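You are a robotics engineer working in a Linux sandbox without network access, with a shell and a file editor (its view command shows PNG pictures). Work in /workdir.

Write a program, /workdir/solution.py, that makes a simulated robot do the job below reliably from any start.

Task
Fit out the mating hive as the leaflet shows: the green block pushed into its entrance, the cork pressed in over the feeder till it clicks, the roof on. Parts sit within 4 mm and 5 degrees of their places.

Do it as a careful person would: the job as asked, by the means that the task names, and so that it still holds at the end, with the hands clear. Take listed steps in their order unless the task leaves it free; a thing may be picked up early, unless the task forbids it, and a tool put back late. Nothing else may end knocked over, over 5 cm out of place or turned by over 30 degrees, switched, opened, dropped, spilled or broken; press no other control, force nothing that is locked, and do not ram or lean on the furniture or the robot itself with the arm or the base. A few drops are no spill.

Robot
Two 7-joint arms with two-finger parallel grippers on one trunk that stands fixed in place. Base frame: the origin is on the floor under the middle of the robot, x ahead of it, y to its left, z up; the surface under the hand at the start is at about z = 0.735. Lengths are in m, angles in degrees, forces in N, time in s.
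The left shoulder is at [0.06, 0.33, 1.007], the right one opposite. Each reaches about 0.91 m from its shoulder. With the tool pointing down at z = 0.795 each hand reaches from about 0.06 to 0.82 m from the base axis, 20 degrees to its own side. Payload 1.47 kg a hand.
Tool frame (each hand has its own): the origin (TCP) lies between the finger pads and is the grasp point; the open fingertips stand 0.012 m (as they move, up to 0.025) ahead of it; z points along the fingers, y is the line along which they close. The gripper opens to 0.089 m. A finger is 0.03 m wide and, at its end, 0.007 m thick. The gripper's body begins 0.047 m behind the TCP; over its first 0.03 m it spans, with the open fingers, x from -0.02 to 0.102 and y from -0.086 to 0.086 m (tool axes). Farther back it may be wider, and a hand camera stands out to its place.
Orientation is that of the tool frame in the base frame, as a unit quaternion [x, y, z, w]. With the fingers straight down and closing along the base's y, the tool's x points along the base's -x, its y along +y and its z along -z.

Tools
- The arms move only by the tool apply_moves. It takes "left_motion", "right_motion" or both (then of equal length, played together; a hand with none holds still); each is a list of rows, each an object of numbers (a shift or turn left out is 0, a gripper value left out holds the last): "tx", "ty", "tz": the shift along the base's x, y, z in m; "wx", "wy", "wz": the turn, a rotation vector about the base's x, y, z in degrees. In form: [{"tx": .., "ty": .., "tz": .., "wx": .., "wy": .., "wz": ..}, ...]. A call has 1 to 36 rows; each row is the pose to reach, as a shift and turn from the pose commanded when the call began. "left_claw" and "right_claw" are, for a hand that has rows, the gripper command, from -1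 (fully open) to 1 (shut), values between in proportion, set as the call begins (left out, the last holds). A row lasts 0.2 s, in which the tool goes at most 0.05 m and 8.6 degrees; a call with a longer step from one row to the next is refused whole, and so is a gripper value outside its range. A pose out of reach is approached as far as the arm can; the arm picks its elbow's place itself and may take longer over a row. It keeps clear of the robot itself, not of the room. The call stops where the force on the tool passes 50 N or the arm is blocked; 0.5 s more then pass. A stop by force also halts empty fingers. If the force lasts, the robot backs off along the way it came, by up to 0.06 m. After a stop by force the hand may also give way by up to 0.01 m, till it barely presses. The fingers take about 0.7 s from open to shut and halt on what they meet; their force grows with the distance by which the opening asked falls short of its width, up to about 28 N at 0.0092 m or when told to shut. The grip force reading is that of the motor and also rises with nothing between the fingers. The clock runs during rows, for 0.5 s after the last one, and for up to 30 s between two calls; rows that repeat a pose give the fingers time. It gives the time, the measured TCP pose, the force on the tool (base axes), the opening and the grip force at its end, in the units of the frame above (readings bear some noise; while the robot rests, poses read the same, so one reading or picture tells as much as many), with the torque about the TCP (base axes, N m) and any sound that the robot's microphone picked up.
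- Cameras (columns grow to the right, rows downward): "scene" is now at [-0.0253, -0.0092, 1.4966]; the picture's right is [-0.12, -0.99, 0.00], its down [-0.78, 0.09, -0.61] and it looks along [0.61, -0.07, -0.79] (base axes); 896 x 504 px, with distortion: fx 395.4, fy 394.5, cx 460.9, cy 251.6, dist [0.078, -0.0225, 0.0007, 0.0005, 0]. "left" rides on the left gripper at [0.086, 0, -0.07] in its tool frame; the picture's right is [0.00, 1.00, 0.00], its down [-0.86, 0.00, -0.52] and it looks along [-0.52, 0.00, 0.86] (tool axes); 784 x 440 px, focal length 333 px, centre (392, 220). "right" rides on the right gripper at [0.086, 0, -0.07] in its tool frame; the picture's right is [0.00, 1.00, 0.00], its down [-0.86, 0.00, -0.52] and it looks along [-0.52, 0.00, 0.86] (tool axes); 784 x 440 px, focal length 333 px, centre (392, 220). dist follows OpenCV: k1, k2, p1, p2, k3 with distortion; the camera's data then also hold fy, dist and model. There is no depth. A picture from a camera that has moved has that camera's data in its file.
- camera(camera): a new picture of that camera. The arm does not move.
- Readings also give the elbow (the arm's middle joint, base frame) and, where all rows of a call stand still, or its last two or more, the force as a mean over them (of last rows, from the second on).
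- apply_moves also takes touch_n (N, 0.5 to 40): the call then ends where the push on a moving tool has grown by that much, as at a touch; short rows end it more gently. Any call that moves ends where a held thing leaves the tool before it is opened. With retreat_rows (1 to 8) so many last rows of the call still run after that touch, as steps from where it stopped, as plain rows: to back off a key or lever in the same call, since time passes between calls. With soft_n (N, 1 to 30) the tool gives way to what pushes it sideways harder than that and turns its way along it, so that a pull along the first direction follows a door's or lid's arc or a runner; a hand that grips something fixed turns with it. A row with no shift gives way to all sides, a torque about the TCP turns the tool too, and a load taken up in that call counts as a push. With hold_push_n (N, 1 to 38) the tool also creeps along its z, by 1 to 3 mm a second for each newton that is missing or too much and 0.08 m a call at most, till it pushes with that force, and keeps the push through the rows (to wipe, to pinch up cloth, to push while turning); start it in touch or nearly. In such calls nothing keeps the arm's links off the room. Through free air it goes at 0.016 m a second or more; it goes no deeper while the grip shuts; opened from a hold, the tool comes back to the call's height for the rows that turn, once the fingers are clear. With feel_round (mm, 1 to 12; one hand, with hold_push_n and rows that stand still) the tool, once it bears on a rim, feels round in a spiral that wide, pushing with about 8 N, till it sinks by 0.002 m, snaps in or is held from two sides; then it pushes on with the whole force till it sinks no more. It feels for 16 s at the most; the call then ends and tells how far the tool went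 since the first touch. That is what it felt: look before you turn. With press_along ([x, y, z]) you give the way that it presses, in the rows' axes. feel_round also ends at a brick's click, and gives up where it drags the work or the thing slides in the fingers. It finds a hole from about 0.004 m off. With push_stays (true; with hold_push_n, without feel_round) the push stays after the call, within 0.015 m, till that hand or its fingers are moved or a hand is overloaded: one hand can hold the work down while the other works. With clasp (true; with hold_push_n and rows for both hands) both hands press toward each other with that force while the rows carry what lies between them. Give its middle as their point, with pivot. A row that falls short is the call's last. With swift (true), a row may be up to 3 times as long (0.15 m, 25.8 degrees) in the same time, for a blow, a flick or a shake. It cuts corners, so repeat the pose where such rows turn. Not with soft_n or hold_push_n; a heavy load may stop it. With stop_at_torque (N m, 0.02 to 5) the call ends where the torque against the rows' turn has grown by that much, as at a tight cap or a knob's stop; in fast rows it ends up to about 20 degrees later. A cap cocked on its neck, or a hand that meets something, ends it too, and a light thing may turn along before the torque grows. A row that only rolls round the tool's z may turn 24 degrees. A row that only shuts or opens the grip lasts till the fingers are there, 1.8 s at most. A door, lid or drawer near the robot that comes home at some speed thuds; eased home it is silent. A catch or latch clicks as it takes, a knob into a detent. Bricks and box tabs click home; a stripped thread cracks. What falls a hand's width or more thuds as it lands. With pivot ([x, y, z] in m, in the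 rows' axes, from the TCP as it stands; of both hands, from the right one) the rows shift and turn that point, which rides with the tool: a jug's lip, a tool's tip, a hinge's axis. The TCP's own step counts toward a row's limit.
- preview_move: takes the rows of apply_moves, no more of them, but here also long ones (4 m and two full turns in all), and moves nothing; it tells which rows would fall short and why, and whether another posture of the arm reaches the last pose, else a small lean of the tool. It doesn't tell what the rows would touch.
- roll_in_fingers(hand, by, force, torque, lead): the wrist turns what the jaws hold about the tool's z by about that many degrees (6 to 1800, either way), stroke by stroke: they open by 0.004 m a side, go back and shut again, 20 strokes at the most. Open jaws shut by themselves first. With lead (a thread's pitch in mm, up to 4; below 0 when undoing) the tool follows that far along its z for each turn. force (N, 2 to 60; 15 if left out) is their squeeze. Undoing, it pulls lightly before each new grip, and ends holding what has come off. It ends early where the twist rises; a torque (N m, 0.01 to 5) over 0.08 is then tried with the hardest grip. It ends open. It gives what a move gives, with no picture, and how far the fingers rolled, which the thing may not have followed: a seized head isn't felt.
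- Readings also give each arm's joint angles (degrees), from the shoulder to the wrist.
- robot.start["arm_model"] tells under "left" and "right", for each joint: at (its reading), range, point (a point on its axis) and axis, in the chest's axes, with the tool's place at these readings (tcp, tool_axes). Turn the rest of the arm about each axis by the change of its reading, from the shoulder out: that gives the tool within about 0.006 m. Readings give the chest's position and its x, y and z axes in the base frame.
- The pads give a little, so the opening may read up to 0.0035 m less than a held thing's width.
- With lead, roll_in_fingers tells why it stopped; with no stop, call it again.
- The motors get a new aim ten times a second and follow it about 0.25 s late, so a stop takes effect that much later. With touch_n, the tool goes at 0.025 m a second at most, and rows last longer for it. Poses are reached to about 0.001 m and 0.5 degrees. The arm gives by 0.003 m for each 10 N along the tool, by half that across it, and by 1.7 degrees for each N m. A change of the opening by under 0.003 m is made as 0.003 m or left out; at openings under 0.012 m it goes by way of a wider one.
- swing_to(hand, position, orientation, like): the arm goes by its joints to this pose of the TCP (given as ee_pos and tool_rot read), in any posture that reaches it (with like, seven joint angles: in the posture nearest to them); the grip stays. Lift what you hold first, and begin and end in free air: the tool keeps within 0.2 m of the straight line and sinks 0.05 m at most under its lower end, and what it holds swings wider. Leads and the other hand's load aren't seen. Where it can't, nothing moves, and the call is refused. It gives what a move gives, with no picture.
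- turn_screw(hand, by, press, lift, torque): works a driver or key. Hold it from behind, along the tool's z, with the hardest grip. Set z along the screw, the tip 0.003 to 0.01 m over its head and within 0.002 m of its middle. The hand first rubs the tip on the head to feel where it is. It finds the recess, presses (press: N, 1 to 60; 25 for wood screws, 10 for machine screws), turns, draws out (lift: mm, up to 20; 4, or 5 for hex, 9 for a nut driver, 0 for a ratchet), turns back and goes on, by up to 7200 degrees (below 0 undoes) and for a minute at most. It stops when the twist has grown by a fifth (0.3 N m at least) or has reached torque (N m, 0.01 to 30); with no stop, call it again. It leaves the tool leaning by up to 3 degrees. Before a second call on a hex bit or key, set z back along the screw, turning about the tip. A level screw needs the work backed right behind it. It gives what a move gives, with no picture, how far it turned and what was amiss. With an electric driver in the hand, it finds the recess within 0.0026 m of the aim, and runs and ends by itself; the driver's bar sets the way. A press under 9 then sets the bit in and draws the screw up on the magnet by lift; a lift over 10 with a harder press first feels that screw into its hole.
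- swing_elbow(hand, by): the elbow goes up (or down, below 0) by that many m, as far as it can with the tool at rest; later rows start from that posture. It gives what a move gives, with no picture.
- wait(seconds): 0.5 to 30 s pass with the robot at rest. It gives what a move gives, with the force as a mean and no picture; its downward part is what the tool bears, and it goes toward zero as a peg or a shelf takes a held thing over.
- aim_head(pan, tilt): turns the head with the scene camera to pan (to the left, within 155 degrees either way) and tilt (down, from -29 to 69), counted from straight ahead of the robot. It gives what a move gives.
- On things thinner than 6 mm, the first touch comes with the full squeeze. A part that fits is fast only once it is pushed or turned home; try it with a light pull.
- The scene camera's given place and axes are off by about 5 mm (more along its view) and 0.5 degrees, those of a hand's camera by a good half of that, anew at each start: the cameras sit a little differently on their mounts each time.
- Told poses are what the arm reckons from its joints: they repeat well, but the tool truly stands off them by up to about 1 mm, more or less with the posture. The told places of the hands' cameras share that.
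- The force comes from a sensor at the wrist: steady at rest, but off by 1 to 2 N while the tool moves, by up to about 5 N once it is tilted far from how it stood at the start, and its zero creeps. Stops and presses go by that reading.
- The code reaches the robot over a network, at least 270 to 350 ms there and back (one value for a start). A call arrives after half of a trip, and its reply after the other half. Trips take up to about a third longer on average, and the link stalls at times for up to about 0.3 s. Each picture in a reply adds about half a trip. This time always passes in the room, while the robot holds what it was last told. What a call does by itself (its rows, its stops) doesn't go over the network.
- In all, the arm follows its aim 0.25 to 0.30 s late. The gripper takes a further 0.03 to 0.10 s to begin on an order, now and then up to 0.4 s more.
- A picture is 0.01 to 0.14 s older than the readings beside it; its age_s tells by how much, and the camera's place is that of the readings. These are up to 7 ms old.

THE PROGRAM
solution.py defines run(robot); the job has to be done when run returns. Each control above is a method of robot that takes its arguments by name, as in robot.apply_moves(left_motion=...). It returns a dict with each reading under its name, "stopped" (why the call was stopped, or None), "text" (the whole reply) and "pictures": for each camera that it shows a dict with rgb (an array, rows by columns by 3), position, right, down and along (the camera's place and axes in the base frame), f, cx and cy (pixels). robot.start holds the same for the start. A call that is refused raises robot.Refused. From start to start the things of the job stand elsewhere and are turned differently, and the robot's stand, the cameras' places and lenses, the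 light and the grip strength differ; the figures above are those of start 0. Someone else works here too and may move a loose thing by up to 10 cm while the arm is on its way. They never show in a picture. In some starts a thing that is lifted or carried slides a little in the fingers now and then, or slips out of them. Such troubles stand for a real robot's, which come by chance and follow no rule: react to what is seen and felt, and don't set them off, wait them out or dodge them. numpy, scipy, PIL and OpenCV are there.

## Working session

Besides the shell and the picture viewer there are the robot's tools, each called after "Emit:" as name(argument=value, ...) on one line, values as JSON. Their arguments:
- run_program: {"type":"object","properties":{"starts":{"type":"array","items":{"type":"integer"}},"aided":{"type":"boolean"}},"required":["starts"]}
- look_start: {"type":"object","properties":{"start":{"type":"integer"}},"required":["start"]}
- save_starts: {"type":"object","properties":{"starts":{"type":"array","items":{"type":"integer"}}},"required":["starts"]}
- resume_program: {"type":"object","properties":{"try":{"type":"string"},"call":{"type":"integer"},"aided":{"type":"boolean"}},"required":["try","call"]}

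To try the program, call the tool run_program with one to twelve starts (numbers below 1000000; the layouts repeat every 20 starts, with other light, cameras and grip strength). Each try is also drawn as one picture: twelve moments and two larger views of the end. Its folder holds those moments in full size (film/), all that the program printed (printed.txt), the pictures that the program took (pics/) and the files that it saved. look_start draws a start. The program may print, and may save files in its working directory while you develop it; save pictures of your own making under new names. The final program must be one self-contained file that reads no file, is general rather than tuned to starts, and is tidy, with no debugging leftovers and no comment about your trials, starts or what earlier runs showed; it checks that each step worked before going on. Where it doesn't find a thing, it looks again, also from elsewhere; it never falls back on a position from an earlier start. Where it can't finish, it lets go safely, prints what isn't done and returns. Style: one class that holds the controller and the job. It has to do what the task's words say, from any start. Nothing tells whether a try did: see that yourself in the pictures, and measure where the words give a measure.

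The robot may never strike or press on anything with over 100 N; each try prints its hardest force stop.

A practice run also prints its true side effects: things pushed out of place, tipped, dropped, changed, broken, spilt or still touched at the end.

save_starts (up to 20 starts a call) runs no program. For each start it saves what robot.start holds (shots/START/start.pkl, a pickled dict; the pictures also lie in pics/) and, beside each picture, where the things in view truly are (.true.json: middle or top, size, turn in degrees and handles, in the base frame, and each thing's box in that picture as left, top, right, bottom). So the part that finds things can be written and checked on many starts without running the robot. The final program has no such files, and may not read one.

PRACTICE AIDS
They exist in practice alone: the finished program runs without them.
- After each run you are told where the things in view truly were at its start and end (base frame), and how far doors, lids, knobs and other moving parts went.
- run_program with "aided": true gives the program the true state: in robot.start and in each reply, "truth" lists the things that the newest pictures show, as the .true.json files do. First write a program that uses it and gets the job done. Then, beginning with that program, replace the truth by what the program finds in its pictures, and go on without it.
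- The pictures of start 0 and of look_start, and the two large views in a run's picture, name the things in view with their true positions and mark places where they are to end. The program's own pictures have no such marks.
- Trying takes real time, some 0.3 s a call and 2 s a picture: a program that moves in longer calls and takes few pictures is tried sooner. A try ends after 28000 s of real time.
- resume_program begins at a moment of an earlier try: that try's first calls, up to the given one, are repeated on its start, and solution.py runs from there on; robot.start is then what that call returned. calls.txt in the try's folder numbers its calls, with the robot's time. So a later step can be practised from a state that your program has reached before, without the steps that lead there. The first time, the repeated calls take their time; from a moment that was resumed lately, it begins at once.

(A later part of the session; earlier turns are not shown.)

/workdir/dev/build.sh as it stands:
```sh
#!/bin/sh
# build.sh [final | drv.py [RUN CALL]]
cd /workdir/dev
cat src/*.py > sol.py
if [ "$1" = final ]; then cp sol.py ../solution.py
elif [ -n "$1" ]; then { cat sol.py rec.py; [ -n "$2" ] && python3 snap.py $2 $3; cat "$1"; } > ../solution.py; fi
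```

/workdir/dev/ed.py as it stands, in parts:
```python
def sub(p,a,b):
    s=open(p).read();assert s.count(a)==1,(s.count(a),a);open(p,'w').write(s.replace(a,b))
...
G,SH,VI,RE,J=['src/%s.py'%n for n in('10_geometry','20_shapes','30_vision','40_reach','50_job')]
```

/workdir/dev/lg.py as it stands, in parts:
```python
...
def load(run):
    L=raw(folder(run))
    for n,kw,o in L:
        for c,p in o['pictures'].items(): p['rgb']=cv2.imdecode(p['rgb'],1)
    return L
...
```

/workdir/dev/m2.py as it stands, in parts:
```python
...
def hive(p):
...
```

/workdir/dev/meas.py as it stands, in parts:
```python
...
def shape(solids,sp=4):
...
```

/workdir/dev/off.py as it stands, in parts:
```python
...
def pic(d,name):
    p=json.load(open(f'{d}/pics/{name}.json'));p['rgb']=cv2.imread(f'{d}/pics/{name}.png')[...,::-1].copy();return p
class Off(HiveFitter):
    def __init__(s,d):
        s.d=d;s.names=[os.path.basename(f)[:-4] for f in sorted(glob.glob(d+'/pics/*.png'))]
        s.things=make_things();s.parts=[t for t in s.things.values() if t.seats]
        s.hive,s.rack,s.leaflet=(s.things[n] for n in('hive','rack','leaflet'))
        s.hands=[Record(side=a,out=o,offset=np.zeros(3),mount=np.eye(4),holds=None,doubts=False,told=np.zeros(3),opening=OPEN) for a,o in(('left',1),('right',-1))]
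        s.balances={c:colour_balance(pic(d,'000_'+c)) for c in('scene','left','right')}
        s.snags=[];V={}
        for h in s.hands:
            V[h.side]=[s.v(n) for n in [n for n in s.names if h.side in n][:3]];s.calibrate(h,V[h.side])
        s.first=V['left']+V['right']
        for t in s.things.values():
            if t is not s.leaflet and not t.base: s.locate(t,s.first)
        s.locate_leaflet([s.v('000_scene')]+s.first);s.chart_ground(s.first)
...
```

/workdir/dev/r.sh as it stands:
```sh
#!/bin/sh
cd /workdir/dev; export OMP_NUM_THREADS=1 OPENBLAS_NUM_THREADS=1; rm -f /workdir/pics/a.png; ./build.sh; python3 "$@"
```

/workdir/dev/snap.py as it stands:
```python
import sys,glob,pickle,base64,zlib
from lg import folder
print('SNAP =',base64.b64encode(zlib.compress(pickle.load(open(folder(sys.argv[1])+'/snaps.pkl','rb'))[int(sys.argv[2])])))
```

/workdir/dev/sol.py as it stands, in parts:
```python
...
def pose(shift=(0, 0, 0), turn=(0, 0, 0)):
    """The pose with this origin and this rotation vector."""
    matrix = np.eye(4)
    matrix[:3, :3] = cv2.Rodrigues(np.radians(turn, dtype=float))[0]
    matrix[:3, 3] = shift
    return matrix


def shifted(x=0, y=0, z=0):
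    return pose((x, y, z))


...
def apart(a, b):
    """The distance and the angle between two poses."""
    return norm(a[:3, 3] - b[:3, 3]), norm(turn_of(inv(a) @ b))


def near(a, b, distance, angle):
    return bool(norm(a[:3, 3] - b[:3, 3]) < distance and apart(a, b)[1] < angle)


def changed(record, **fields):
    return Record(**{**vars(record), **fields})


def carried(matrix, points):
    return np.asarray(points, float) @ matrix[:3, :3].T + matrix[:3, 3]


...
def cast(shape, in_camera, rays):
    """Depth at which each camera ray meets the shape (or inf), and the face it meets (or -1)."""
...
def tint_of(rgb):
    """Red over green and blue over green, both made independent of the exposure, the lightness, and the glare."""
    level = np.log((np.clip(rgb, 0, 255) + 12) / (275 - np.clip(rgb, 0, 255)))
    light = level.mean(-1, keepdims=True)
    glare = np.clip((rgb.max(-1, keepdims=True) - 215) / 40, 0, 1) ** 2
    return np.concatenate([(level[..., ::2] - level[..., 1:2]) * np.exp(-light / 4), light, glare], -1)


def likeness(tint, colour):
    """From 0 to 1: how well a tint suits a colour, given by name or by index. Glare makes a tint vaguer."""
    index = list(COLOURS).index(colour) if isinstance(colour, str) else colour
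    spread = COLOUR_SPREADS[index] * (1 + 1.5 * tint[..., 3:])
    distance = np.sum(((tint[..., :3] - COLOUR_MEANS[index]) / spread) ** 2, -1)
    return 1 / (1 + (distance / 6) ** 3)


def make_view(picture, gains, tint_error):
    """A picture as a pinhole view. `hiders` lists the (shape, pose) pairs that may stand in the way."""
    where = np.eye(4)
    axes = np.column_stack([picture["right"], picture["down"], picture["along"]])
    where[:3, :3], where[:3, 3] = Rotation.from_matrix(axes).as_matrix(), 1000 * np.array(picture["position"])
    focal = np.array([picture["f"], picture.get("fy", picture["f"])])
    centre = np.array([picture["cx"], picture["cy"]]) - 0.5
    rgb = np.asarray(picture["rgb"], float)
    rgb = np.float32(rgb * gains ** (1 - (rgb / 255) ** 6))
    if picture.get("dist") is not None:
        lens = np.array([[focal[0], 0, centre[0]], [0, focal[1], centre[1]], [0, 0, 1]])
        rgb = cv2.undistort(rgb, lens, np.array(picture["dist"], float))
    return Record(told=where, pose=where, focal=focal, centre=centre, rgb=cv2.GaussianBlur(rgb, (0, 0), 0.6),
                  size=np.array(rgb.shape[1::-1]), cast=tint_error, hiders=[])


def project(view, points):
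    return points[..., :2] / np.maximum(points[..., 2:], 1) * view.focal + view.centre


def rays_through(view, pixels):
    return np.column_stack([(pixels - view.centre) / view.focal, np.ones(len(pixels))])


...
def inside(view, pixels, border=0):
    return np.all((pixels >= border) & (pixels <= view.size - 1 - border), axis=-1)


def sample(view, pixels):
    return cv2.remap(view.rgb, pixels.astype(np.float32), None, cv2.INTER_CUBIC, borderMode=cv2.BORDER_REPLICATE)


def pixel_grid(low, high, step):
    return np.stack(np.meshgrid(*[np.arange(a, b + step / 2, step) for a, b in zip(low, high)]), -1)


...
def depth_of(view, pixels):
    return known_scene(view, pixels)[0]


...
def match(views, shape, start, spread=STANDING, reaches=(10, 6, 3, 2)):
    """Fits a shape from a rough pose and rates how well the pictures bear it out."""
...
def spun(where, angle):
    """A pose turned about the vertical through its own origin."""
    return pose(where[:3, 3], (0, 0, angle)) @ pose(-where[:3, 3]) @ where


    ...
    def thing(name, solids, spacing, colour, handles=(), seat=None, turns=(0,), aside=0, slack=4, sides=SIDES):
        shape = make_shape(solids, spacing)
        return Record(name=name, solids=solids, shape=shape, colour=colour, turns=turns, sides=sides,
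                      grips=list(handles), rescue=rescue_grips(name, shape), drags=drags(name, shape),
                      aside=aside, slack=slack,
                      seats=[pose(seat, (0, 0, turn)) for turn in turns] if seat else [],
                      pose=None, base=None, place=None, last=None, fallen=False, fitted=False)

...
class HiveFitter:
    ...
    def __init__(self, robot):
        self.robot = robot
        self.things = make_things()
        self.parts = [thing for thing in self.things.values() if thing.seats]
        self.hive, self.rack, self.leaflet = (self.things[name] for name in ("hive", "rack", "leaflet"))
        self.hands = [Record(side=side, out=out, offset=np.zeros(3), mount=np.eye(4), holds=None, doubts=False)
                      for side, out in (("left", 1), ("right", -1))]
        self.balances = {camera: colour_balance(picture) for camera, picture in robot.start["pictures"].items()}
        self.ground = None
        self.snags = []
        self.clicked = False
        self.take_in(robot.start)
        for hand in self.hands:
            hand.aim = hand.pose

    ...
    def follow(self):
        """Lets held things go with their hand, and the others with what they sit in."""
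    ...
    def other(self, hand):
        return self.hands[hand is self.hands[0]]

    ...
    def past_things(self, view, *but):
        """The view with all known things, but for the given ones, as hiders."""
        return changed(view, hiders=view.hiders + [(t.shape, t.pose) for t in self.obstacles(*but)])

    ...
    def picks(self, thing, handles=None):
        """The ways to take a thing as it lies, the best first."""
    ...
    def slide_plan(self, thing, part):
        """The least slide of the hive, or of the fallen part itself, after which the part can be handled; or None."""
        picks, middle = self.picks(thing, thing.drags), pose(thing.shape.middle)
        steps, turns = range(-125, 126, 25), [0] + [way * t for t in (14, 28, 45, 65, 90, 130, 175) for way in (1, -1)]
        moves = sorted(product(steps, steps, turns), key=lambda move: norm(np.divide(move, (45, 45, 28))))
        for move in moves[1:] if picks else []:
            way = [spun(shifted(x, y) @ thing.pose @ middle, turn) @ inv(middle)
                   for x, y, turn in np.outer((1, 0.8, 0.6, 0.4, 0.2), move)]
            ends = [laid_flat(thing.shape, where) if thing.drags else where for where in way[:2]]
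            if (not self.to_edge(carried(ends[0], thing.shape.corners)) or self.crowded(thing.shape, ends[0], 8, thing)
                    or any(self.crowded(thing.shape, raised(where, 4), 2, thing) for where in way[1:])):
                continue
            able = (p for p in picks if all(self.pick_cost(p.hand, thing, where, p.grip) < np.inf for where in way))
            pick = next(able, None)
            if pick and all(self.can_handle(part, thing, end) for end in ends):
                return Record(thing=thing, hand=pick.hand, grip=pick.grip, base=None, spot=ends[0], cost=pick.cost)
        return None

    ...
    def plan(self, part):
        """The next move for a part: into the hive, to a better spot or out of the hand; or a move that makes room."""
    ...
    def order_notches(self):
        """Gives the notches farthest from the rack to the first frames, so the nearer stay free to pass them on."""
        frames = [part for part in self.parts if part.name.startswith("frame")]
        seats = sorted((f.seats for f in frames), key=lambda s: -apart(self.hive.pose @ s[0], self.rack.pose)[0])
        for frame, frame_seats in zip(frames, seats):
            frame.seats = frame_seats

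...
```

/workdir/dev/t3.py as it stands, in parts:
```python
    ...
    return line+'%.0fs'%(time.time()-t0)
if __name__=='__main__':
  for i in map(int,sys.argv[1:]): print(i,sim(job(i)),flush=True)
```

View /workdir/pics/mm.png

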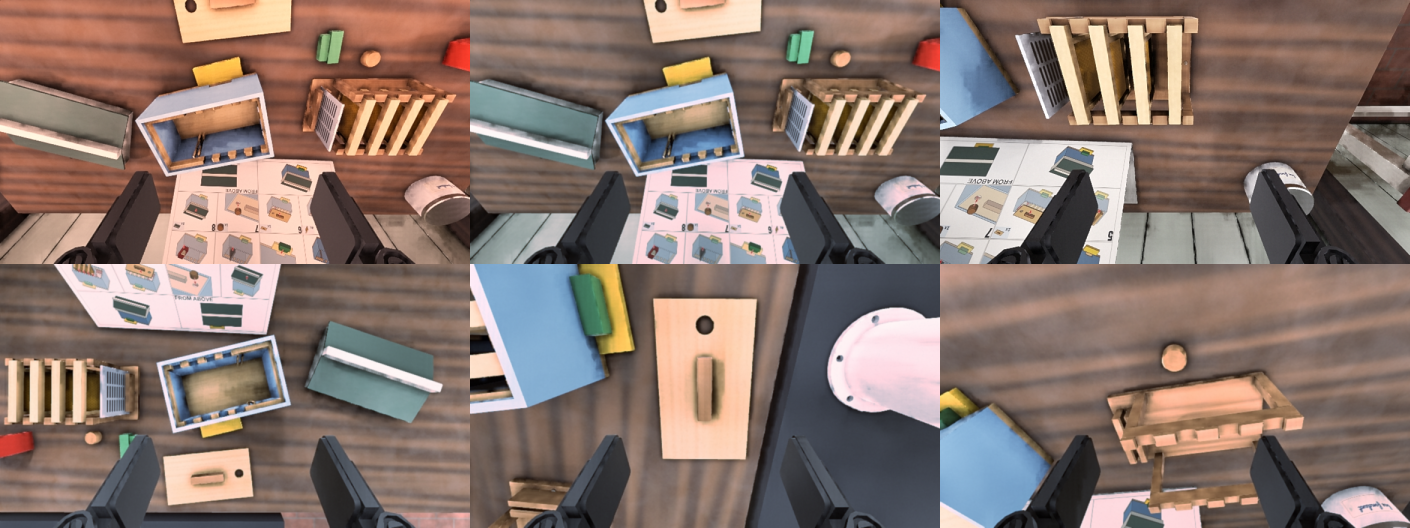

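```bash
cd /workdir/dev && ls -d ../runs/*/pics | sed 's/_start.*//' | sort | uniq -c | tr '\n' ' '; ls ../shots | wc -l; cat > x.py <<'E'
from off import *
d='/workdir/runs/055_start186'
for n in('261_right','280_right','313_right','408_right'):
    r=pic(d,n)['rgb'];print(n,[np.bincount(r[...,c].ravel(),minlength=256)[[200,210,220,230,240,245,250,252,253,254,255]].tolist() for c in(0,1)])
r=pic(d,'261_right')['rgb'];print(r[280,400],r[120,740],r[150,720],r[100,60]); r=pic(d,'280_right')['rgb'];print(r[290,400],r[120,740])
r=pic(d,'313_right')['rgb'];print(r[155,390],r[100,390])
E
./r.sh x.py
```

```text
     12 ../runs/026      12 ../runs/027       1 ../runs/028      12 ../runs/029       1 ../runs/033      12 ../runs/034      12 ../runs/035       1 ../runs/036      12 ../runs/037      12 ../runs/038      12 ../runs/039      12 ../runs/040       1 ../runs/041       1 ../runs/042       1 ../runs/043       1 ../runs/044      12 ../runs/045      12 ../runs/046      12 ../runs/047       2 ../runs/048       8 ../runs/049       1 ../runs/050       1 ../runs/051      12 ../runs/052       2 ../runs/053      12 ../runs/054      12 ../runs/055 80
261_right [[239, 207, 200, 248, 646, 1020, 1125, 1537, 3488, 13346, 41846], [2088, 1016, 1718, 524, 123, 0, 0, 0, 0, 0, 0]]
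280_right [[769, 735, 345, 174, 222, 214, 361, 644, 3295, 16306, 56911], [408, 987, 1936, 1629, 696, 1190, 881, 921, 1102, 2148, 4934]]
313_right [[2620, 984, 340, 356, 489, 685, 886, 998, 1552, 3999, 13070], [364, 849, 171, 9, 0, 0, 0, 0, 0, 0, 0]]
408_right [[1431, 1440, 1499, 484, 440, 459, 700, 1218, 4885, 26403, 90558], [324, 1119, 1944, 2534, 4455, 1718, 557, 493, 406, 486, 769]]
[255 199 150] [255 222 206] [254 221 206] [163 163 177]
[255 228 174] [255 249 232]
[246 160 108] [179 108  83]
```

```bash
cd /workdir/dev && mkdir -p /tmp/col && cat > colget.py <<'E'
from off import *
import sys,pickle
k=int(sys.argv[1])
ds=[d for r in('055','054','052','046','040','039','035','034') for d in sorted(glob.glob(f'/workdir/runs/{r}_start*'))][k::2]
for d in ds:
    out='/tmp/col/'+os.path.basename(d)+'.pkl'
    if os.path.exists(out): continue
    try:
        J=Off(d);S=[]
        for n in J.names:
            if 'scene' in n: continue
            v=J.v(n);raw=changed(v,rgb=cv2.GaussianBlur(np.float32(pic(d,n)['rgb']),(0,0),0.6))
            for name in('board','cork','feeder','roof','block','hive'):
                t=J.things[name]
                if t.pose is None: continue
                c=carried(inv(v.pose)@t.pose,t.shape.middle)
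                if c[2]<30 or not inside(v,project(v,c)) or norm(c)>(330 if name in('cork','block') else 480): continue
                vv=J.past_things(v,t);r=match([vv],t.shape,t.pose,reaches=(6,3,2))
                if r.share<0.38 or r.count<25 or not near(r.pose,t.pose,5,4 if name!='cork' else 99): continue
                ic=inv(v.pose)@r.pose
                co=np.clip(project(v,carried(ic,t.shape.corners)),-v.size/2,1.5*v.size)
                px=pixel_grid(co.min(0),co.max(0),max(np.ptp(co,axis=0).max()/22,0.5)).reshape(-1,2)
                de,fa=cast(t.shape,ic,rays_through(v,px));sh=(fa>=0)&inside(v,px)&(de<depth_of(vv,px)+1)
                if sh.sum()<30: continue
                S.append(dict(n=n,name=name,share=r.share,colour=r.colour,rgb=sample(raw,px[None,sh])[0],lab=t.shape.colours[fa[sh]]))
        pickle.dump(dict(bal=J.balances,S=S),open(out,'wb'))
    except Exception as e: print(d,repr(e))
E
export OMP_NUM_THREADS=1 OPENBLAS_NUM_THREADS=1; (./r.sh colget.py 0 & ./r.sh colget.py 1; wait); ls /tmp/col | wc -l
```

```text
Still running in the background as job /tmp/bash_jobs.1000/f3a8da0b639a (pid 14194).
```

```bash
ls /tmp/col | wc -l
```

```text
63
```

```bash
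ls /tmp/col | wc -l; pgrep -af colget; cat /tmp/bash_jobs.1000/f3a8da0b639a/stdout; cd /workdir; cmp solution.py dev/final_v53.py && echo same
```

```text
96
96
same
```

```bash
cd /workdir/dev && cat > colfit.py <<'E'
from off import *
import pickle
D=[]
for f in sorted(glob.glob('/tmp/col/*.pkl')):
    P=pickle.load(open(f,'rb'))
    for s in P['S']:
        if s['share']<0.5 and s['name']!='cork': continue
        s['g'],s['e']=P['bal'][s['n'][4:]];s['run']=f[9:-4];D.append(s)
def scores(fn,like=likeness,tint=tint_of):
    return np.array([like(tint(fn(s['rgb'].clip(0,255),s['g']))-s['e'],s['lab']).mean() for s in D])
names=np.array([s['name'] for s in D])
def report(t,sc):
    print(t.ljust(16),' '.join('%s %.2f/%.2f/%.2f'%(n[:4],*np.quantile(sc[names==n],[.01,.05,.5])) for n in('board','cork','feeder','roof','block','hive')),'| <.45:',(sc<.45).sum(),'<.6:',(sc<.6).sum())
if __name__=='__main__':
    print(len(D),{n:(names==n).sum() for n in set(names)})
    G=np.array(list({(s['run'],s['n'][4:]):np.log(s['g'][0]/s['g'][2]) for s in D}.values()));print('log r/b gain quantiles',np.quantile(G,[0,.02,.1,.5,.9,.98,1]).round(2).tolist())
    for p in(3,6,10,16,30):
        report(f'p={p}',scores(lambda c,g:c*g**(1-(c/255)**p)))
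    for p in(2,6,16):
      for a in(.3,.5,.7):
        report(f'p={p} a={a}',scores(lambda c,g:c*g**(1-a*(c/255)**p)))
    report('linear',scores(lambda c,g:c*g))
    sc=scores(lambda c,g:c*g**(1-(c/255)**6))
    import collections
    print(collections.Counter((D[i]['run'],D[i]['name'],round(np.log(D[i]['g'][0]/D[i]['g'][2]),2)) for i in np.flatnonzero(sc<.45)).most_common(25))
E
export OMP_NUM_THREADS=1; ./r.sh colfit.py
```

```text
4226 {np.str_('roof'): np.int64(693), np.str_('board'): np.int64(1104), np.str_('block'): np.int64(95), np.str_('feeder'): np.int64(492), np.str_('cork'): np.int64(495), np.str_('hive'): np.int64(1347)}
log r/b gain quantiles [-0.44, -0.16, -0.1, 0.0, 0.08, 0.12, 0.14]
p=3              boar 0.42/0.57/0.96 cork 0.10/0.77/0.94 feed 0.64/0.69/0.87 roof 0.56/0.85/0.97 bloc 0.89/0.95/0.98 hive 0.48/0.56/0.79 | <.45: 37 <.6: 231
p=6              boar 0.45/0.60/0.96 cork 0.20/0.76/0.94 feed 0.63/0.69/0.87 roof 0.57/0.85/0.97 bloc 0.89/0.95/0.98 hive 0.51/0.56/0.80 | <.45: 28 <.6: 221
p=10             boar 0.44/0.60/0.95 cork 0.24/0.75/0.94 feed 0.62/0.69/0.87 roof 0.57/0.85/0.97 bloc 0.89/0.95/0.98 hive 0.51/0.57/0.79 | <.45: 29 <.6: 222
p=16             boar 0.45/0.60/0.95 cork 0.26/0.74/0.94 feed 0.62/0.69/0.87 roof 0.57/0.85/0.97 bloc 0.89/0.95/0.98 hive 0.51/0.56/0.79 | <.45: 28 <.6: 222
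p=30             boar 0.45/0.60/0.95 cork 0.33/0.73/0.94 feed 0.61/0.68/0.87 roof 0.57/0.85/0.96 bloc 0.89/0.95/0.98 hive 0.51/0.56/0.79 | <.45: 27 <.6: 222
p=2 a=0.3        boar 0.32/0.60/0.96 cork 0.67/0.81/0.94 feed 0.62/0.69/0.87 roof 0.56/0.85/0.97 bloc 0.89/0.95/0.98 hive 0.51/0.57/0.79 | <.45: 25 <.6: 212
p=2 a=0.5        boar 0.46/0.61/0.96 cork 0.43/0.77/0.94 feed 0.63/0.69/0.87 roof 0.56/0.85/0.97 bloc 0.89/0.95/0.98 hive 0.51/0.57/0.79 | <.45: 23 <.6: 212
p=2 a=0.7        boar 0.48/0.62/0.96 cork 0.14/0.77/0.94 feed 0.63/0.69/0.87 roof 0.56/0.85/0.97 bloc 0.89/0.95/0.98 hive 0.50/0.56/0.79 | <.45: 24 <.6: 206
p=6 a=0.3        boar 0.31/0.57/0.95 cork 0.67/0.79/0.94 feed 0.62/0.69/0.87 roof 0.57/0.85/0.97 bloc 0.89/0.95/0.98 hive 0.51/0.56/0.79 | <.45: 30 <.6: 226
p=6 a=0.5        boar 0.43/0.59/0.96 cork 0.56/0.76/0.94 feed 0.62/0.69/0.87 roof 0.57/0.85/0.97 bloc 0.89/0.95/0.98 hive 0.51/0.57/0.79 | <.45: 22 <.6: 221
p=6 a=0.7        boar 0.47/0.62/0.96 cork 0.28/0.76/0.94 feed 0.63/0.69/0.87 roof 0.57/0.85/0.97 bloc 0.89/0.95/0.98 hive 0.51/0.57/0.79 | <.45: 24 <.6: 207
p=16 a=0.3       boar 0.29/0.56/0.95 cork 0.65/0.77/0.94 feed 0.61/0.68/0.87 roof 0.57/0.85/0.96 bloc 0.89/0.95/0.98 hive 0.51/0.56/0.79 | <.45: 33 <.6: 230
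p=16 a=0.5       boar 0.42/0.58/0.95 cork 0.63/0.74/0.94 feed 0.61/0.69/0.87 roof 0.57/0.85/0.97 bloc 0.89/0.95/0.98 hive 0.51/0.56/0.79 | <.45: 24 <.6: 222
p=16 a=0.7       boar 0.46/0.61/0.95 cork 0.37/0.74/0.94 feed 0.61/0.69/0.87 roof 0.57/0.85/0.97 bloc 0.89/0.95/0.98 hive 0.51/0.56/0.79 | <.45: 25 <.6: 221
linear           boar 0.15/0.55/0.95 cork 0.46/0.72/0.94 feed 0.61/0.68/0.87 roof 0.56/0.84/0.96 bloc 0.89/0.95/0.98 hive 0.51/0.56/0.79 | <.45: 39 <.6: 248
[(('055_start186', 'cork', np.float64(-0.44)), 11), (('055_start186', 'board', np.float64(-0.44)), 7), (('034_start82', 'hive', np.float64(0.05)), 1), (('046_start142', 'hive', np.float64(-0.25)), 1), (('052_start145', 'board', np.float64(-0.06)), 1), (('052_start148', 'board', np.float64(-0.1)), 1), (('052_start149', 'roof', np.float64(0.08)), 1), (('052_start149', 'hive', np.float64(0.08)), 1), (('052_start153', 'board', np.float64(-0.04)), 1), (('054_start162', 'hive', np.float64(0.07)), 1), (('055_start181', 'board', np.float64(-0.08)), 1), (('055_start182', 'hive', np.float64(-0.05)), 1)]
```

```bash
cd /workdir/dev && cat > x.py <<'E'
from colfit import *
out=np.array([s['run']=='055_start186' and 'right' in s['n'] for s in D]);o2=np.array([s['run']=='046_start142' and abs(np.log(s['g'][0]/s['g'][2]))>.2 for s in D])
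def sim(fn,k):
    g=np.exp(np.array([k/2,0,-k/2]))
    return np.array([likeness(tint_of(fn((s['rgb']*g).clip(0,255),s['g']/g))-s['e'],s['lab']).mean() for s in D])
def rep(t,fn):
    sc=scores(fn)
    print(t.ljust(12),'186:',' '.join('%s %.2f/%.2f'%(n[:4],*np.quantile(sc[out&(names==n)],[0,.5])) for n in('board','cork','feeder','roof','hive') if (out&(names==n)).any()),'| 142 min %.2f'%sc[o2].min(),'| rest <.45 %d <.6 %d'%((sc[~out]<.45).sum(),(sc[~out]<.6).sum()),'| sim warm %d cool %d'%((sim(fn,.35)[~out]<.45).sum(),(sim(fn,-.35)[~out]<.45).sum()))
rep('now',lambda c,g:c*g**(1-(c/255)**6))
for p in(3,6,12):
  for a in(.4,.5,.6):
    rep(f'p={p} a={a}',lambda c,g:c*g**(1-a*(c/255)**p))
for p in(3,6,12):
  for a in(.4,.5,.6):
    rep(f'mx p={p} a={a}',lambda c,g:c*g**(1-a*(c.max(-1,keepdims=True)/255)**p))
for p in(3,6,12):
  for a in(.4,.5,.6):
    rep(f'lo p={p} a={a}',lambda c,g:c*(g/g.min())**(1-a*(c/255)**p)*g.min())
E
export OMP_NUM_THREADS=1; ./r.sh x.py
```

```text
now          186: boar 0.20/0.50 cork 0.15/0.20 feed 0.91/0.92 roof 0.68/0.91 hive 0.55/0.61 | 142 min 0.43 | rest <.45 10 <.6 193 | sim warm 889 cool 98
p=3 a=0.4    186: boar 0.14/0.39 cork 0.69/0.76 feed 0.87/0.93 roof 0.73/0.87 hive 0.76/0.81 | 142 min 0.43 | rest <.45 9 <.6 194 | sim warm 143 cool 80
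p=3 a=0.5    186: boar 0.15/0.47 cork 0.37/0.49 feed 0.89/0.92 roof 0.73/0.89 hive 0.69/0.77 | 142 min 0.43 | rest <.45 9 <.6 192 | sim warm 354 cool 110
p=3 a=0.6    186: boar 0.23/0.68 cork 0.24/0.32 feed 0.90/0.91 roof 0.73/0.90 hive 0.62/0.70 | 142 min 0.43 | rest <.45 9 <.6 187 | sim warm 653 cool 173
p=6 a=0.4    186: boar 0.14/0.36 cork 0.73/0.82 feed 0.87/0.93 roof 0.73/0.86 hive 0.79/0.82 | 142 min 0.42 | rest <.45 11 <.6 202 | sim warm 81 cool 33
p=6 a=0.5    186: boar 0.15/0.46 cork 0.45/0.58 feed 0.88/0.92 roof 0.73/0.89 hive 0.75/0.81 | 142 min 0.43 | rest <.45 11 <.6 199 | sim warm 168 cool 37
p=6 a=0.6    186: boar 0.22/0.61 cork 0.30/0.41 feed 0.89/0.92 roof 0.73/0.90 hive 0.71/0.78 | 142 min 0.43 | rest <.45 11 <.6 192 | sim warm 340 cool 43
p=12 a=0.4   186: boar 0.14/0.36 cork 0.75/0.85 feed 0.86/0.93 roof 0.73/0.86 hive 0.80/0.81 | 142 min 0.42 | rest <.45 12 <.6 207 | sim warm 62 cool 26
p=12 a=0.5   186: boar 0.15/0.44 cork 0.54/0.66 feed 0.87/0.93 roof 0.73/0.88 hive 0.78/0.81 | 142 min 0.42 | rest <.45 12 <.6 206 | sim warm 87 cool 22
p=12 a=0.6   186: boar 0.20/0.59 cork 0.38/0.45 feed 0.89/0.92 roof 0.73/0.90 hive 0.76/0.81 | 142 min 0.42 | rest <.45 12 <.6 202 | sim warm 173 cool 20
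mx p=3 a=0.4 186: boar 0.12/0.39 cork 0.44/0.57 feed 0.87/0.90 roof 0.73/0.87 hive 0.70/0.80 | 142 min 0.43 | rest <.45 9 <.6 192 | sim warm 317 cool 113
mx p=3 a=0.5 186: boar 0.13/0.49 cork 0.27/0.33 feed 0.87/0.88 roof 0.73/0.89 hive 0.64/0.72 | 142 min 0.43 | rest <.45 9 <.6 190 | sim warm 643 cool 184
mx p=3 a=0.6 186: boar 0.18/0.61 cork 0.19/0.22 feed 0.85/0.88 roof 0.71/0.89 hive 0.58/0.61 | 142 min 0.43 | rest <.45 9 <.6 190 | sim warm 926 cool 279
mx p=6 a=0.4 186: boar 0.12/0.39 cork 0.49/0.60 feed 0.87/0.91 roof 0.73/0.86 hive 0.75/0.81 | 142 min 0.43 | rest <.45 11 <.6 199 | sim warm 199 cool 58
mx p=6 a=0.5 186: boar 0.14/0.50 cork 0.31/0.38 feed 0.88/0.88 roof 0.73/0.89 hive 0.70/0.78 | 142 min 0.43 | rest <.45 10 <.6 195 | sim warm 393 cool 71
mx p=6 a=0.6 186: boar 0.19/0.64 cork 0.22/0.28 feed 0.86/0.88 roof 0.71/0.90 hive 0.66/0.71 | 142 min 0.43 | rest <.45 10 <.6 192 | sim warm 578 cool 84
mx p=12 a=0.4 186: boar 0.13/0.39 cork 0.53/0.63 feed 0.86/0.92 roof 0.73/0.86 hive 0.77/0.81 | 142 min 0.42 | rest <.45 12 <.6 207 | sim warm 137 cool 41
mx p=12 a=0.5 186: boar 0.14/0.50 cork 0.34/0.42 feed 0.87/0.90 roof 0.73/0.88 hive 0.74/0.80 | 142 min 0.42 | rest <.45 12 <.6 203 | sim warm 233 cool 42
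mx p=12 a=0.6 186: boar 0.19/0.65 cork 0.25/0.30 feed 0.87/0.88 roof 0.71/0.89 hive 0.71/0.77 | 142 min 0.42 | rest <.45 12 <.6 201 | sim warm 359 cool 43
lo p=3 a=0.4 186: boar 0.10/0.23 cork 0.35/0.76 feed 0.84/0.93 roof 0.72/0.84 hive 0.77/0.80 | 142 min 0.42 | rest <.45 11 <.6 203 | sim warm 89 cool 92
lo p=3 a=0.5 186: boar 0.11/0.25 cork 0.43/0.80 feed 0.85/0.93 roof 0.73/0.84 hive 0.74/0.80 | 142 min 0.42 | rest <.45 10 <.6 203 | sim warm 93 cool 135
lo p=3 a=0.6 186: boar 0.13/0.26 cork 0.52/0.83 feed 0.86/0.93 roof 0.73/0.86 hive 0.69/0.76 | 142 min 0.42 | rest <.45 10 <.6 197 | sim warm 92 cool 208
lo p=6 a=0.4 186: boar 0.08/0.17 cork 0.21/0.54 feed 0.85/0.93 roof 0.70/0.84 hive 0.76/0.78 | 142 min 0.42 | rest <.45 12 <.6 209 | sim warm 111 cool 54
lo p=6 a=0.5 186: boar 0.08/0.18 cork 0.22/0.55 feed 0.85/0.93 roof 0.71/0.85 hive 0.76/0.79 | 142 min 0.42 | rest <.45 12 <.6 208 | sim warm 104 cool 53
lo p=6 a=0.6 186: boar 0.08/0.18 cork 0.23/0.57 feed 0.85/0.93 roof 0.72/0.85 hive 0.76/0.78 | 142 min 0.42 | rest <.45 12 <.6 205 | sim warm 98 cool 61
lo p=12 a=0.4 186: boar 0.07/0.16 cork 0.18/0.47 feed 0.85/0.93 roof 0.69/0.84 hive 0.75/0.76 | 142 min 0.42 | rest <.45 13 <.6 211 | sim warm 131 cool 52
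lo p=12 a=0.5 186: boar 0.07/0.16 cork 0.18/0.47 feed 0.85/0.93 roof 0.69/0.84 hive 0.75/0.76 | 142 min 0.42 | rest <.45 13 <.6 212 | sim warm 128 cool 52
lo p=12 a=0.6 186: boar 0.07/0.16 cork 0.18/0.48 feed 0.85/0.93 roof 0.69/0.83 hive 0.75/0.76 | 142 min 0.42 | rest <.45 13 <.6 212 | sim warm 125 cool 52
```

```bash
cd /workdir/dev && cat > x.py <<'E'
from colfit import *
out=np.array([s['run']=='055_start186' and 'right' in s['n'] for s in D]);o2=np.array([s['run']=='046_start142' and abs(np.log(s['g'][0]/s['g'][2]))>.2 for s in D])
def sc_(fn,k=0):
    g=np.exp(np.array([k/2,0,-k/2]));R=[]
    for s in D:
        raw=(s['rgb']*g).clip(0,255);t=fn(raw,s['g']/g)
        R.append(likeness(t-s['e'],s['lab']).mean())
    return np.array(R)
def rep(t,fn):
    sc=sc_(fn)
    print(t.ljust(22),'186:',' '.join('%s %.2f/%.2f'%(n[:4],*np.quantile(sc[out&(names==n)],[0,.5])) for n in('board','cork','hive')),'| 142 %.2f'%sc[o2].min(),'| rest <.45 %d <.6 %d'%((sc[~out]<.45).sum(),(sc[~out]<.6).sum()),'| warm %d cool %d'%((sc_(fn,.35)[~out]<.45).sum(),(sc_(fn,-.35)[~out]<.45).sum()))
def mk(a,p,k,rawglare):
    def fn(c,g):
        r=c*g**(1-a*(c/255)**p)
        w=np.clip((c-240)/12,0,1)
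        r=r+w*np.maximum(0,k*(r*(1-w)).max(-1,keepdims=True)-r)
        t=tint_of(r)
        if rawglare: t[...,3]=np.maximum(t[...,3],tint_of(c)[...,3])
        return t
    return fn
for rg in(0,1):
  for a in(0,.25,.4):
    for k in(1.03,1.08,1.13):
        rep(f'a={a} k={k} rg={rg}',mk(a,6,k,rg))
E
export OMP_NUM_THREADS=1; ./r.sh x.py
```

```text
a=0 k=1.03 rg=0        186: boar 0.23/0.72 cork 0.18/0.47 hive 0.71/0.72 | 142 0.42 | rest <.45 13 <.6 214 | warm 55 cool 33
a=0 k=1.08 rg=0        186: boar 0.40/0.91 cork 0.25/0.48 hive 0.71/0.78 | 142 0.42 | rest <.45 13 <.6 213 | warm 21 cool 18
a=0 k=1.13 rg=0        186: boar 0.37/0.85 cork 0.51/0.79 hive 0.71/0.75 | 142 0.42 | rest <.45 13 <.6 212 | warm 15 cool 16
a=0.25 k=1.03 rg=0     186: boar 0.31/0.75 cork 0.66/0.86 hive 0.76/0.78 | 142 0.42 | rest <.45 12 <.6 208 | warm 28 cool 24
a=0.25 k=1.08 rg=0     186: boar 0.44/0.94 cork 0.67/0.86 hive 0.76/0.81 | 142 0.42 | rest <.45 12 <.6 207 | warm 15 cool 19
a=0.25 k=1.13 rg=0     186: boar 0.41/0.87 cork 0.85/0.91 hive 0.75/0.78 | 142 0.42 | rest <.45 12 <.6 208 | warm 15 cool 19
a=0.4 k=1.03 rg=0      186: boar 0.42/0.80 cork 0.73/0.82 hive 0.76/0.77 | 142 0.42 | rest <.45 11 <.6 201 | warm 60 cool 27
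a=0.4 k=1.08 rg=0      186: boar 0.45/0.94 cork 0.73/0.82 hive 0.76/0.78 | 142 0.42 | rest <.45 11 <.6 201 | warm 52 cool 22
a=0.4 k=1.13 rg=0      186: boar 0.42/0.87 cork 0.73/0.82 hive 0.75/0.76 | 142 0.42 | rest <.45 11 <.6 201 | warm 56 cool 23
a=0 k=1.03 rg=1        186: boar 0.46/0.95 cork 0.64/0.84 hive 0.75/0.79 | 142 0.42 | rest <.45 13 <.6 206 | warm 13 cool 15
a=0 k=1.08 rg=1        186: boar 0.47/0.95 cork 0.64/0.89 hive 0.74/0.79 | 142 0.42 | rest <.45 13 <.6 206 | warm 12 cool 16
a=0 k=1.13 rg=1        186: boar 0.47/0.92 cork 0.64/0.91 hive 0.74/0.79 | 142 0.42 | rest <.45 13 <.6 207 | warm 11 cool 16
a=0.25 k=1.03 rg=1     186: boar 0.51/0.96 cork 0.86/0.93 hive 0.77/0.82 | 142 0.42 | rest <.45 12 <.6 201 | warm 11 cool 18
a=0.25 k=1.08 rg=1     186: boar 0.51/0.96 cork 0.86/0.93 hive 0.76/0.81 | 142 0.42 | rest <.45 12 <.6 201 | warm 10 cool 18
a=0.25 k=1.13 rg=1     186: boar 0.51/0.93 cork 0.86/0.93 hive 0.76/0.81 | 142 0.42 | rest <.45 12 <.6 201 | warm 9 cool 19
a=0.4 k=1.03 rg=1      186: boar 0.52/0.96 cork 0.86/0.94 hive 0.77/0.82 | 142 0.43 | rest <.45 11 <.6 199 | warm 12 cool 21
a=0.4 k=1.08 rg=1      186: boar 0.52/0.96 cork 0.86/0.94 hive 0.76/0.81 | 142 0.43 | rest <.45 11 <.6 198 | warm 12 cool 21
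a=0.4 k=1.13 rg=1      186: boar 0.52/0.92 cork 0.86/0.94 hive 0.76/0.81 | 142 0.43 | rest <.45 11 <.6 199 | warm 13 cool 22
```

```bash
cd /workdir/dev && python3 - <<'E'
s=open('x.py').read()
s=s[:s.index('def mk(')]+'''
def mk(a,k,lo,hi):
    def fn(c,g):
        r=c*g**(1-a*(c/255)**6)
        w=np.clip((c-lo)/(hi-lo),0,1)
        return tint_of(r+w*(np.minimum(k*r.max(-1,keepdims=True),255)-r))
    return fn
for a in(0,.25):
  for k in(1.04,1.08,1.12):
    for lo,hi in((240,252),(235,255),(245,255)):
        rep(f'a={a} k={k} {lo}-{hi}',mk(a,k,lo,hi))
'''
open('x.py','w').write(s)
E
export OMP_NUM_THREADS=1; ./r.sh x.py
```

```text
a=0 k=1.04 240-252     186: boar 0.27/0.86 cork 0.37/0.70 hive 0.73/0.76 | 142 0.42 | rest <.45 13 <.6 209 | warm 21 cool 18
a=0 k=1.04 235-255     186: boar 0.26/0.83 cork 0.37/0.69 hive 0.75/0.77 | 142 0.42 | rest <.45 13 <.6 207 | warm 20 cool 19
a=0 k=1.04 245-255     186: boar 0.26/0.78 cork 0.35/0.67 hive 0.75/0.77 | 142 0.42 | rest <.45 13 <.6 208 | warm 20 cool 18
a=0 k=1.08 240-252     186: boar 0.40/0.94 cork 0.57/0.83 hive 0.74/0.77 | 142 0.42 | rest <.45 13 <.6 210 | warm 33 cool 15
a=0 k=1.08 235-255     186: boar 0.40/0.94 cork 0.57/0.84 hive 0.76/0.79 | 142 0.42 | rest <.45 13 <.6 209 | warm 35 cool 15
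a=0 k=1.08 245-255     186: boar 0.38/0.93 cork 0.49/0.81 hive 0.75/0.79 | 142 0.42 | rest <.45 13 <.6 209 | warm 24 cool 14
a=0 k=1.12 240-252     186: boar 0.39/0.89 cork 0.57/0.66 hive 0.73/0.74 | 142 0.42 | rest <.45 13 <.6 212 | warm 108 cool 15
a=0 k=1.12 235-255     186: boar 0.40/0.90 cork 0.57/0.72 hive 0.75/0.76 | 142 0.42 | rest <.45 13 <.6 210 | warm 120 cool 15
a=0 k=1.12 245-255     186: boar 0.38/0.90 cork 0.50/0.77 hive 0.75/0.75 | 142 0.42 | rest <.45 13 <.6 210 | warm 55 cool 14
a=0.25 k=1.04 240-252  186: boar 0.40/0.90 cork 0.70/0.80 hive 0.76/0.77 | 142 0.42 | rest <.45 12 <.6 205 | warm 50 cool 19
a=0.25 k=1.04 235-255  186: boar 0.40/0.89 cork 0.72/0.82 hive 0.77/0.78 | 142 0.42 | rest <.45 12 <.6 203 | warm 51 cool 20
a=0.25 k=1.04 245-255  186: boar 0.40/0.86 cork 0.73/0.85 hive 0.78/0.80 | 142 0.42 | rest <.45 12 <.6 205 | warm 42 cool 19
a=0.25 k=1.08 240-252  186: boar 0.42/0.89 cork 0.40/0.48 hive 0.73/0.77 | 142 0.42 | rest <.45 12 <.6 208 | warm 178 cool 18
a=0.25 k=1.08 235-255  186: boar 0.42/0.90 cork 0.41/0.51 hive 0.73/0.78 | 142 0.42 | rest <.45 12 <.6 206 | warm 196 cool 20
a=0.25 k=1.08 245-255  186: boar 0.42/0.90 cork 0.47/0.59 hive 0.75/0.80 | 142 0.42 | rest <.45 12 <.6 205 | warm 116 cool 18
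a=0.25 k=1.12 240-252  186: boar 0.33/0.80 cork 0.27/0.33 hive 0.69/0.76 | 142 0.42 | rest <.45 12 <.6 208 | warm 320 cool 24
a=0.25 k=1.12 235-255  186: boar 0.34/0.81 cork 0.28/0.33 hive 0.69/0.76 | 142 0.42 | rest <.45 12 <.6 207 | warm 358 cool 27
a=0.25 k=1.12 245-255  186: boar 0.34/0.83 cork 0.35/0.42 hive 0.72/0.79 | 142 0.42 | rest <.45 12 <.6 205 | warm 245 cool 20
```

```bash
cd /workdir/dev && cat ed.py | head -20; python3 - <<'E'
from ed import *
sub(VI,'''    rgb = np.asarray(picture["rgb"], float)
    rgb = np.float32(rgb * gains ** (1 - (rgb / 255) ** 6))
''','''    rgb = balanced(np.asarray(picture["rgb"], float), gains)
''')
sub(VI,'''def make_view(picture''','''def balanced(raw, gains):
    """Colours with their cast taken away. A channel that is clipped must have been as bright as any other."""
    rgb = np.minimum(raw * gains ** (1 - (raw / 255) ** 6 / 4), 255)
    brightest = np.minimum(1.04 * rgb.max(-1, keepdims=True), 255)
    return np.float32(rgb + np.clip((raw - 245) / 10, 0, 1) * (brightest - rgb))


def make_view(picture''')
sub(J,'''        picks, middle = self.picks(thing, thing.drags), pose(thing.shape.middle)
        steps, turns = range(-125, 126, 25), [0] + [way * t for t in (14, 28, 45, 65, 90, 130, 175) for way in (1, -1)]
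        moves = sorted(product(steps, steps, turns), key=lambda move: norm(np.divide(move, (45, 45, 28))))
        for move in moves[1:] if picks else []:
            way = [spun(shifted(x, y) @ thing.pose @ middle, turn) @ inv(middle)
                   for x, y, turn in np.outer((1, 0.8, 0.6, 0.4, 0.2), move)]
''','''        picks, middle = self.picks(thing, thing.drags), pose(thing.shape.middle)
        steps, turns = range(-126, 127, 21), [0] + [way * t for t in (14, 27, 45, 65, 90, 130, 175) for way in (1, -1)]
        self.hive_home = self.hive.pose if self.hive_home is None else self.hive_home

        def slid(x, y, turn):
            return spun(shifted(x, y) @ thing.pose @ middle, turn) @ inv(middle)

        def upset(move):
            strays = thing is self.hive and not near(slid(*move), self.hive_home, 45, 28)
            return strays, norm(np.divide(move, (45, 45, 28)))

        for move in sorted(filter(any, product(steps, steps, turns)), key=upset) if picks else []:
            way = [slid(*partial) for partial in np.outer((1, 0.8, 0.6, 0.4, 0.2), move)]
''')
sub(J,'''        self.ground = None
''','''        self.ground = self.hive_home = None
''')
E
sed -i 's/s.snags=\[\];V={}/s.snags=[];s.hive_home=None;V={}/' off.py; ./build.sh; ls *.py | tr '\n' ' '
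```

```text
def sub(p,a,b):
    s=open(p).read();assert s.count(a)==1,(s.count(a),a);open(p,'w').write(s.replace(a,b))
def between(p,a,b,new):
    s=open(p).read();i=s.index(a);j=s.index(b,i);open(p,'w').write(s[:i]+new+s[j:])
G,SH,VI,RE,J=['src/%s.py'%n for n in('10_geometry','20_shapes','30_vision','40_reach','50_job')]
a1.py a2.py a3.py a4.py base.py c1.py c2.py calls.py cases.py col.py col2.py col3.py col4.py col5.py colfit.py colget.py d7.py drop.py drop0.py drv.py e.py e1.py e2.py e3.py e4.py e5.py e6.py e7.py ed.py ends.py final_v35.py final_v39.py final_v40.py final_v46.py final_v52.py final_v53.py h1.py h2.py h3.py heldset.py hs.py i1.py i2.py kin.py lg.py m054.py m1.py m2.py m3.py m39.py m4.py m5.py m6.py meas.py mm.py mont.py near.py off.py q1.py q2.py q3.py q4.py q5.py rec.py reg.py rp.py rq.py rs.py sl.py snap.py sol.py st.py t1.py t2.py t3.py t4.py t5.py top.py tr.py v1.py w1.py x.py y.py 
```

```bash
cd /workdir/dev && mkdir -p /tmp/col2 && cat > colcmp.py <<'E'
from off import *
import sys,pickle
k=int(sys.argv[1]);NEW=sol.balanced
OLD=lambda raw,g:np.float32(raw*g**(1-(raw/255)**6))
ds=[d for r in('055','054','052','046') for d in sorted(glob.glob(f'/workdir/runs/{r}_start*'))[::-1]][k::2]
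for d in ds:
    out='/tmp/col2/'+os.path.basename(d)+'.pkl';R={}
    keys=[(s['n'],s['name']) for s in pickle.load(open('/tmp/col/'+os.path.basename(d)+'.pkl','rb'))['S']]
    for lab,fn in(('old',OLD),('new',NEW)):
        sol.balanced=fn;J=Off(d);S={}
        for n in sorted({n for n,_ in keys}):
            v=J.v(n)
            for name in [b for a,b in keys if a==n]:
                t=J.things[name]
                if t.pose is None: continue
                r=match([J.past_things(v,t)],t.shape,t.pose,reaches=(6,3,2));S[n,name]=(r.share,r.colour,r.pose)
        R[lab]=dict(P={n:t.pose for n,t in J.things.items()},S=S)
    pickle.dump(R,open(out,'wb'))
E
export OMP_NUM_THREADS=1 OPENBLAS_NUM_THREADS=1; (./r.sh colcmp.py 0 & ./r.sh colcmp.py 1; wait); ls /tmp/col2 | wc -l
```

```text
Still running in the background as job /tmp/bash_jobs.1000/4288cb52f884 (pid 14991).
```

```bash
cd /workdir/dev && cat > x.py <<'E'
from off import *
import pickle,collections
A=collections.defaultdict(list)
for f in sorted(glob.glob('/tmp/col2/*.pkl')):
    R=pickle.load(open(f,'rb'));o,n=R['old'],R['new']
    for k in o['P']:
        a,b=o['P'][k],n['P'][k]
        if (a is None)!=(b is None): print(f[10:],k,'old',a is not None,'new',b is not None)
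        elif a is not None and apart(a,b)[0]>1.5 and not k.startswith(('frame','excl')): print(f[10:],k,np.round(apart(a,b),1))
    for k in o['S']:
        if k in n['S'] and o['S'][k][0]>.45: A[k[1],'186' in f].append((*o['S'][k][:2],*n['S'][k][:2],apart(o['S'][k][2],n['S'][k][2])[0]))
for k in sorted(A):
    a=np.array(A[k]);po,pn=a[:,0]*a[:,1],a[:,2]*a[:,3]
    print(k,len(a),'share %.3f>%.3f colour %.3f>%.3f'%tuple(a.mean(0)[[0,2,1,3]]),'fail',(po<.27).sum(),(pn<.27).sum(),'shift med %.2f q99 %.2f'%tuple(np.quantile(a[:,4],[.5,.99])))
E
while pgrep -f colcmp.py >/dev/null && [ $((i+=1)) -lt 55 ]; do sleep 10; done; ls /tmp/col2 | wc -l; ./r.sh x.py
```

```text
44
052_start148.pkl board [2.5 0.1]
054_start162.pkl hive [1.9 0.6]
054_start168.pkl cork [4.  1.3]
055_start178.pkl rack [2.  0.1]
055_start180.pkl board [2.5 0. ]
055_start181.pkl board [2.1 0.1]
055_start186.pkl hive [2.  0.1]
055_start186.pkl rack [1.9 0.2]
055_start186.pkl board [2.5 0.2]
055_start186.pkl cork [1.9 1.8]
('block', False) 42 share 0.867>0.866 colour 0.965>0.965 fail 0 0 shift med 0.00 q99 0.02
('block', True) 1 share 0.758>0.758 colour 0.972>0.972 fail 0 0 shift med 0.00 q99 0.00
('board', False) 531 share 0.783>0.783 colour 0.881>0.871 fail 20 20 shift med 0.01 q99 0.74
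('board', True) 24 share 0.694>0.776 colour 0.454>0.812 fail 9 1 shift med 0.50 q99 1.47
('cork', False) 233 share 0.734>0.734 colour 0.918>0.913 fail 0 0 shift med 0.01 q99 0.19
('cork', True) 12 share 0.630>0.772 colour 0.376>0.822 fail 9 0 shift med 0.05 q99 0.30
('feeder', False) 237 share 0.855>0.854 colour 0.860>0.859 fail 1 1 shift med 0.01 q99 0.07
('feeder', True) 6 share 0.851>0.846 colour 0.886>0.890 fail 0 0 shift med 0.07 q99 0.11
('hive', False) 733 share 0.645>0.645 colour 0.734>0.733 fail 78 76 shift med 0.01 q99 0.13
('hive', True) 3 share 0.587>0.669 colour 0.601>0.793 fail 0 0 shift med 0.30 q99 0.53
('roof', False) 338 share 0.860>0.860 colour 0.937>0.936 fail 3 3 shift med 0.01 q99 0.10
('roof', True) 5 share 0.749>0.757 colour 0.871>0.879 fail 0 0 shift med 0.06 q99 0.09
```

```bash
cd /workdir/dev && cat > plansim.py <<'E'
from off import *
import sys,time
ds=(sorted(glob.glob('/workdir/runs/054_start*'))+sorted(glob.glob('/workdir/runs/055_start*'))+glob.glob('/workdir/runs/053_start176'))[int(sys.argv[1])::2]
for d in ds:
    J=Off(d);h0=J.hive.pose;log=[]
    try:
        for part in J.parts:
            if part.name=='frame 1': J.order_notches()
            for k in range(6):
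                t0=time.process_time();p=J.plan(part);dt=time.process_time()-t0
                if p.spot is None:
                    part.base,part.place,part.fitted=J.hive,p.seat,True;J.follow();break
                if p.thing is J.hive: log.append(f'{part.name}: slide {np.round(apart(p.spot,J.hive.pose)).tolist()} {dt:.0f}s')
                else: log.append(f'{part.name}: relay')
                p.thing.base=p.base;p.thing.pose=p.spot
                if p.base: p.thing.place=inv(p.base.pose)@p.spot
                J.follow()
    except Exception as e: log.append(repr(e))
    print(d[-3:],np.round(apart(h0,J.hive.pose)).tolist(),'; '.join(log),flush=True)
E
export OMP_NUM_THREADS=1 OPENBLAS_NUM_THREADS=1; pkill -f colcmp.py; (./r.sh plansim.py 0 & ./r.sh plansim.py 1; wait) | sort
```

```text
162 [0.0, 0.0] block: relay; frame 1: relay
163 [0.0, 0.0] feeder: relay; cork: relay
164 [0.0, 0.0] frame 4: relay
165 [21.0, 0.0] block: slide [21.0, 0.0] 9s; block: relay
166 [21.0, 0.0] block: slide [21.0, 0.0] 10s; block: relay
167 [0.0, 0.0] 
168 [0.0, 0.0] block: relay; feeder: relay
169 [0.0, 0.0] block: relay
170 [0.0, 0.0] block: relay
171 [0.0, 0.0] block: relay
172 [0.0, 0.0] 
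173 [0.0, 0.0] feeder: relay
174 [21.0, 0.0] block: slide [21.0, 0.0] 3s
175 [21.0, 0.0] block: slide [21.0, 0.0] 5s; block: relay
176 [21.0, 27.0] block: slide [21.0, 27.0] 16s; block: relay
177 [0.0, 0.0] 
178 [0.0, 0.0] 
179 [0.0, 0.0] 
180 [0.0, 0.0] frame 4: relay
181 [34.0, 14.0] block: slide [34.0, 14.0] 27s; block: relay
182 [0.0, 0.0] block: relay; frame 1: relay
183 [0.0, 0.0] feeder: relay; cork: relay
184 [0.0, 0.0] frame 4: relay
185 [0.0, 0.0] block: relay
186 [21.0, 0.0] block: slide [21.0, 0.0] 7s; block: relay
```

```bash
cd /workdir/dev && ./build.sh final && cd .. && python3 -c "import solution" && awk 'length>120' solution.py | wc -l; grep -ci truth solution.py; cp solution.py dev/final_v56.py; rm -rf dev/src_v56; cp -r dev/src dev/src_v56
```

```text
0
0
```

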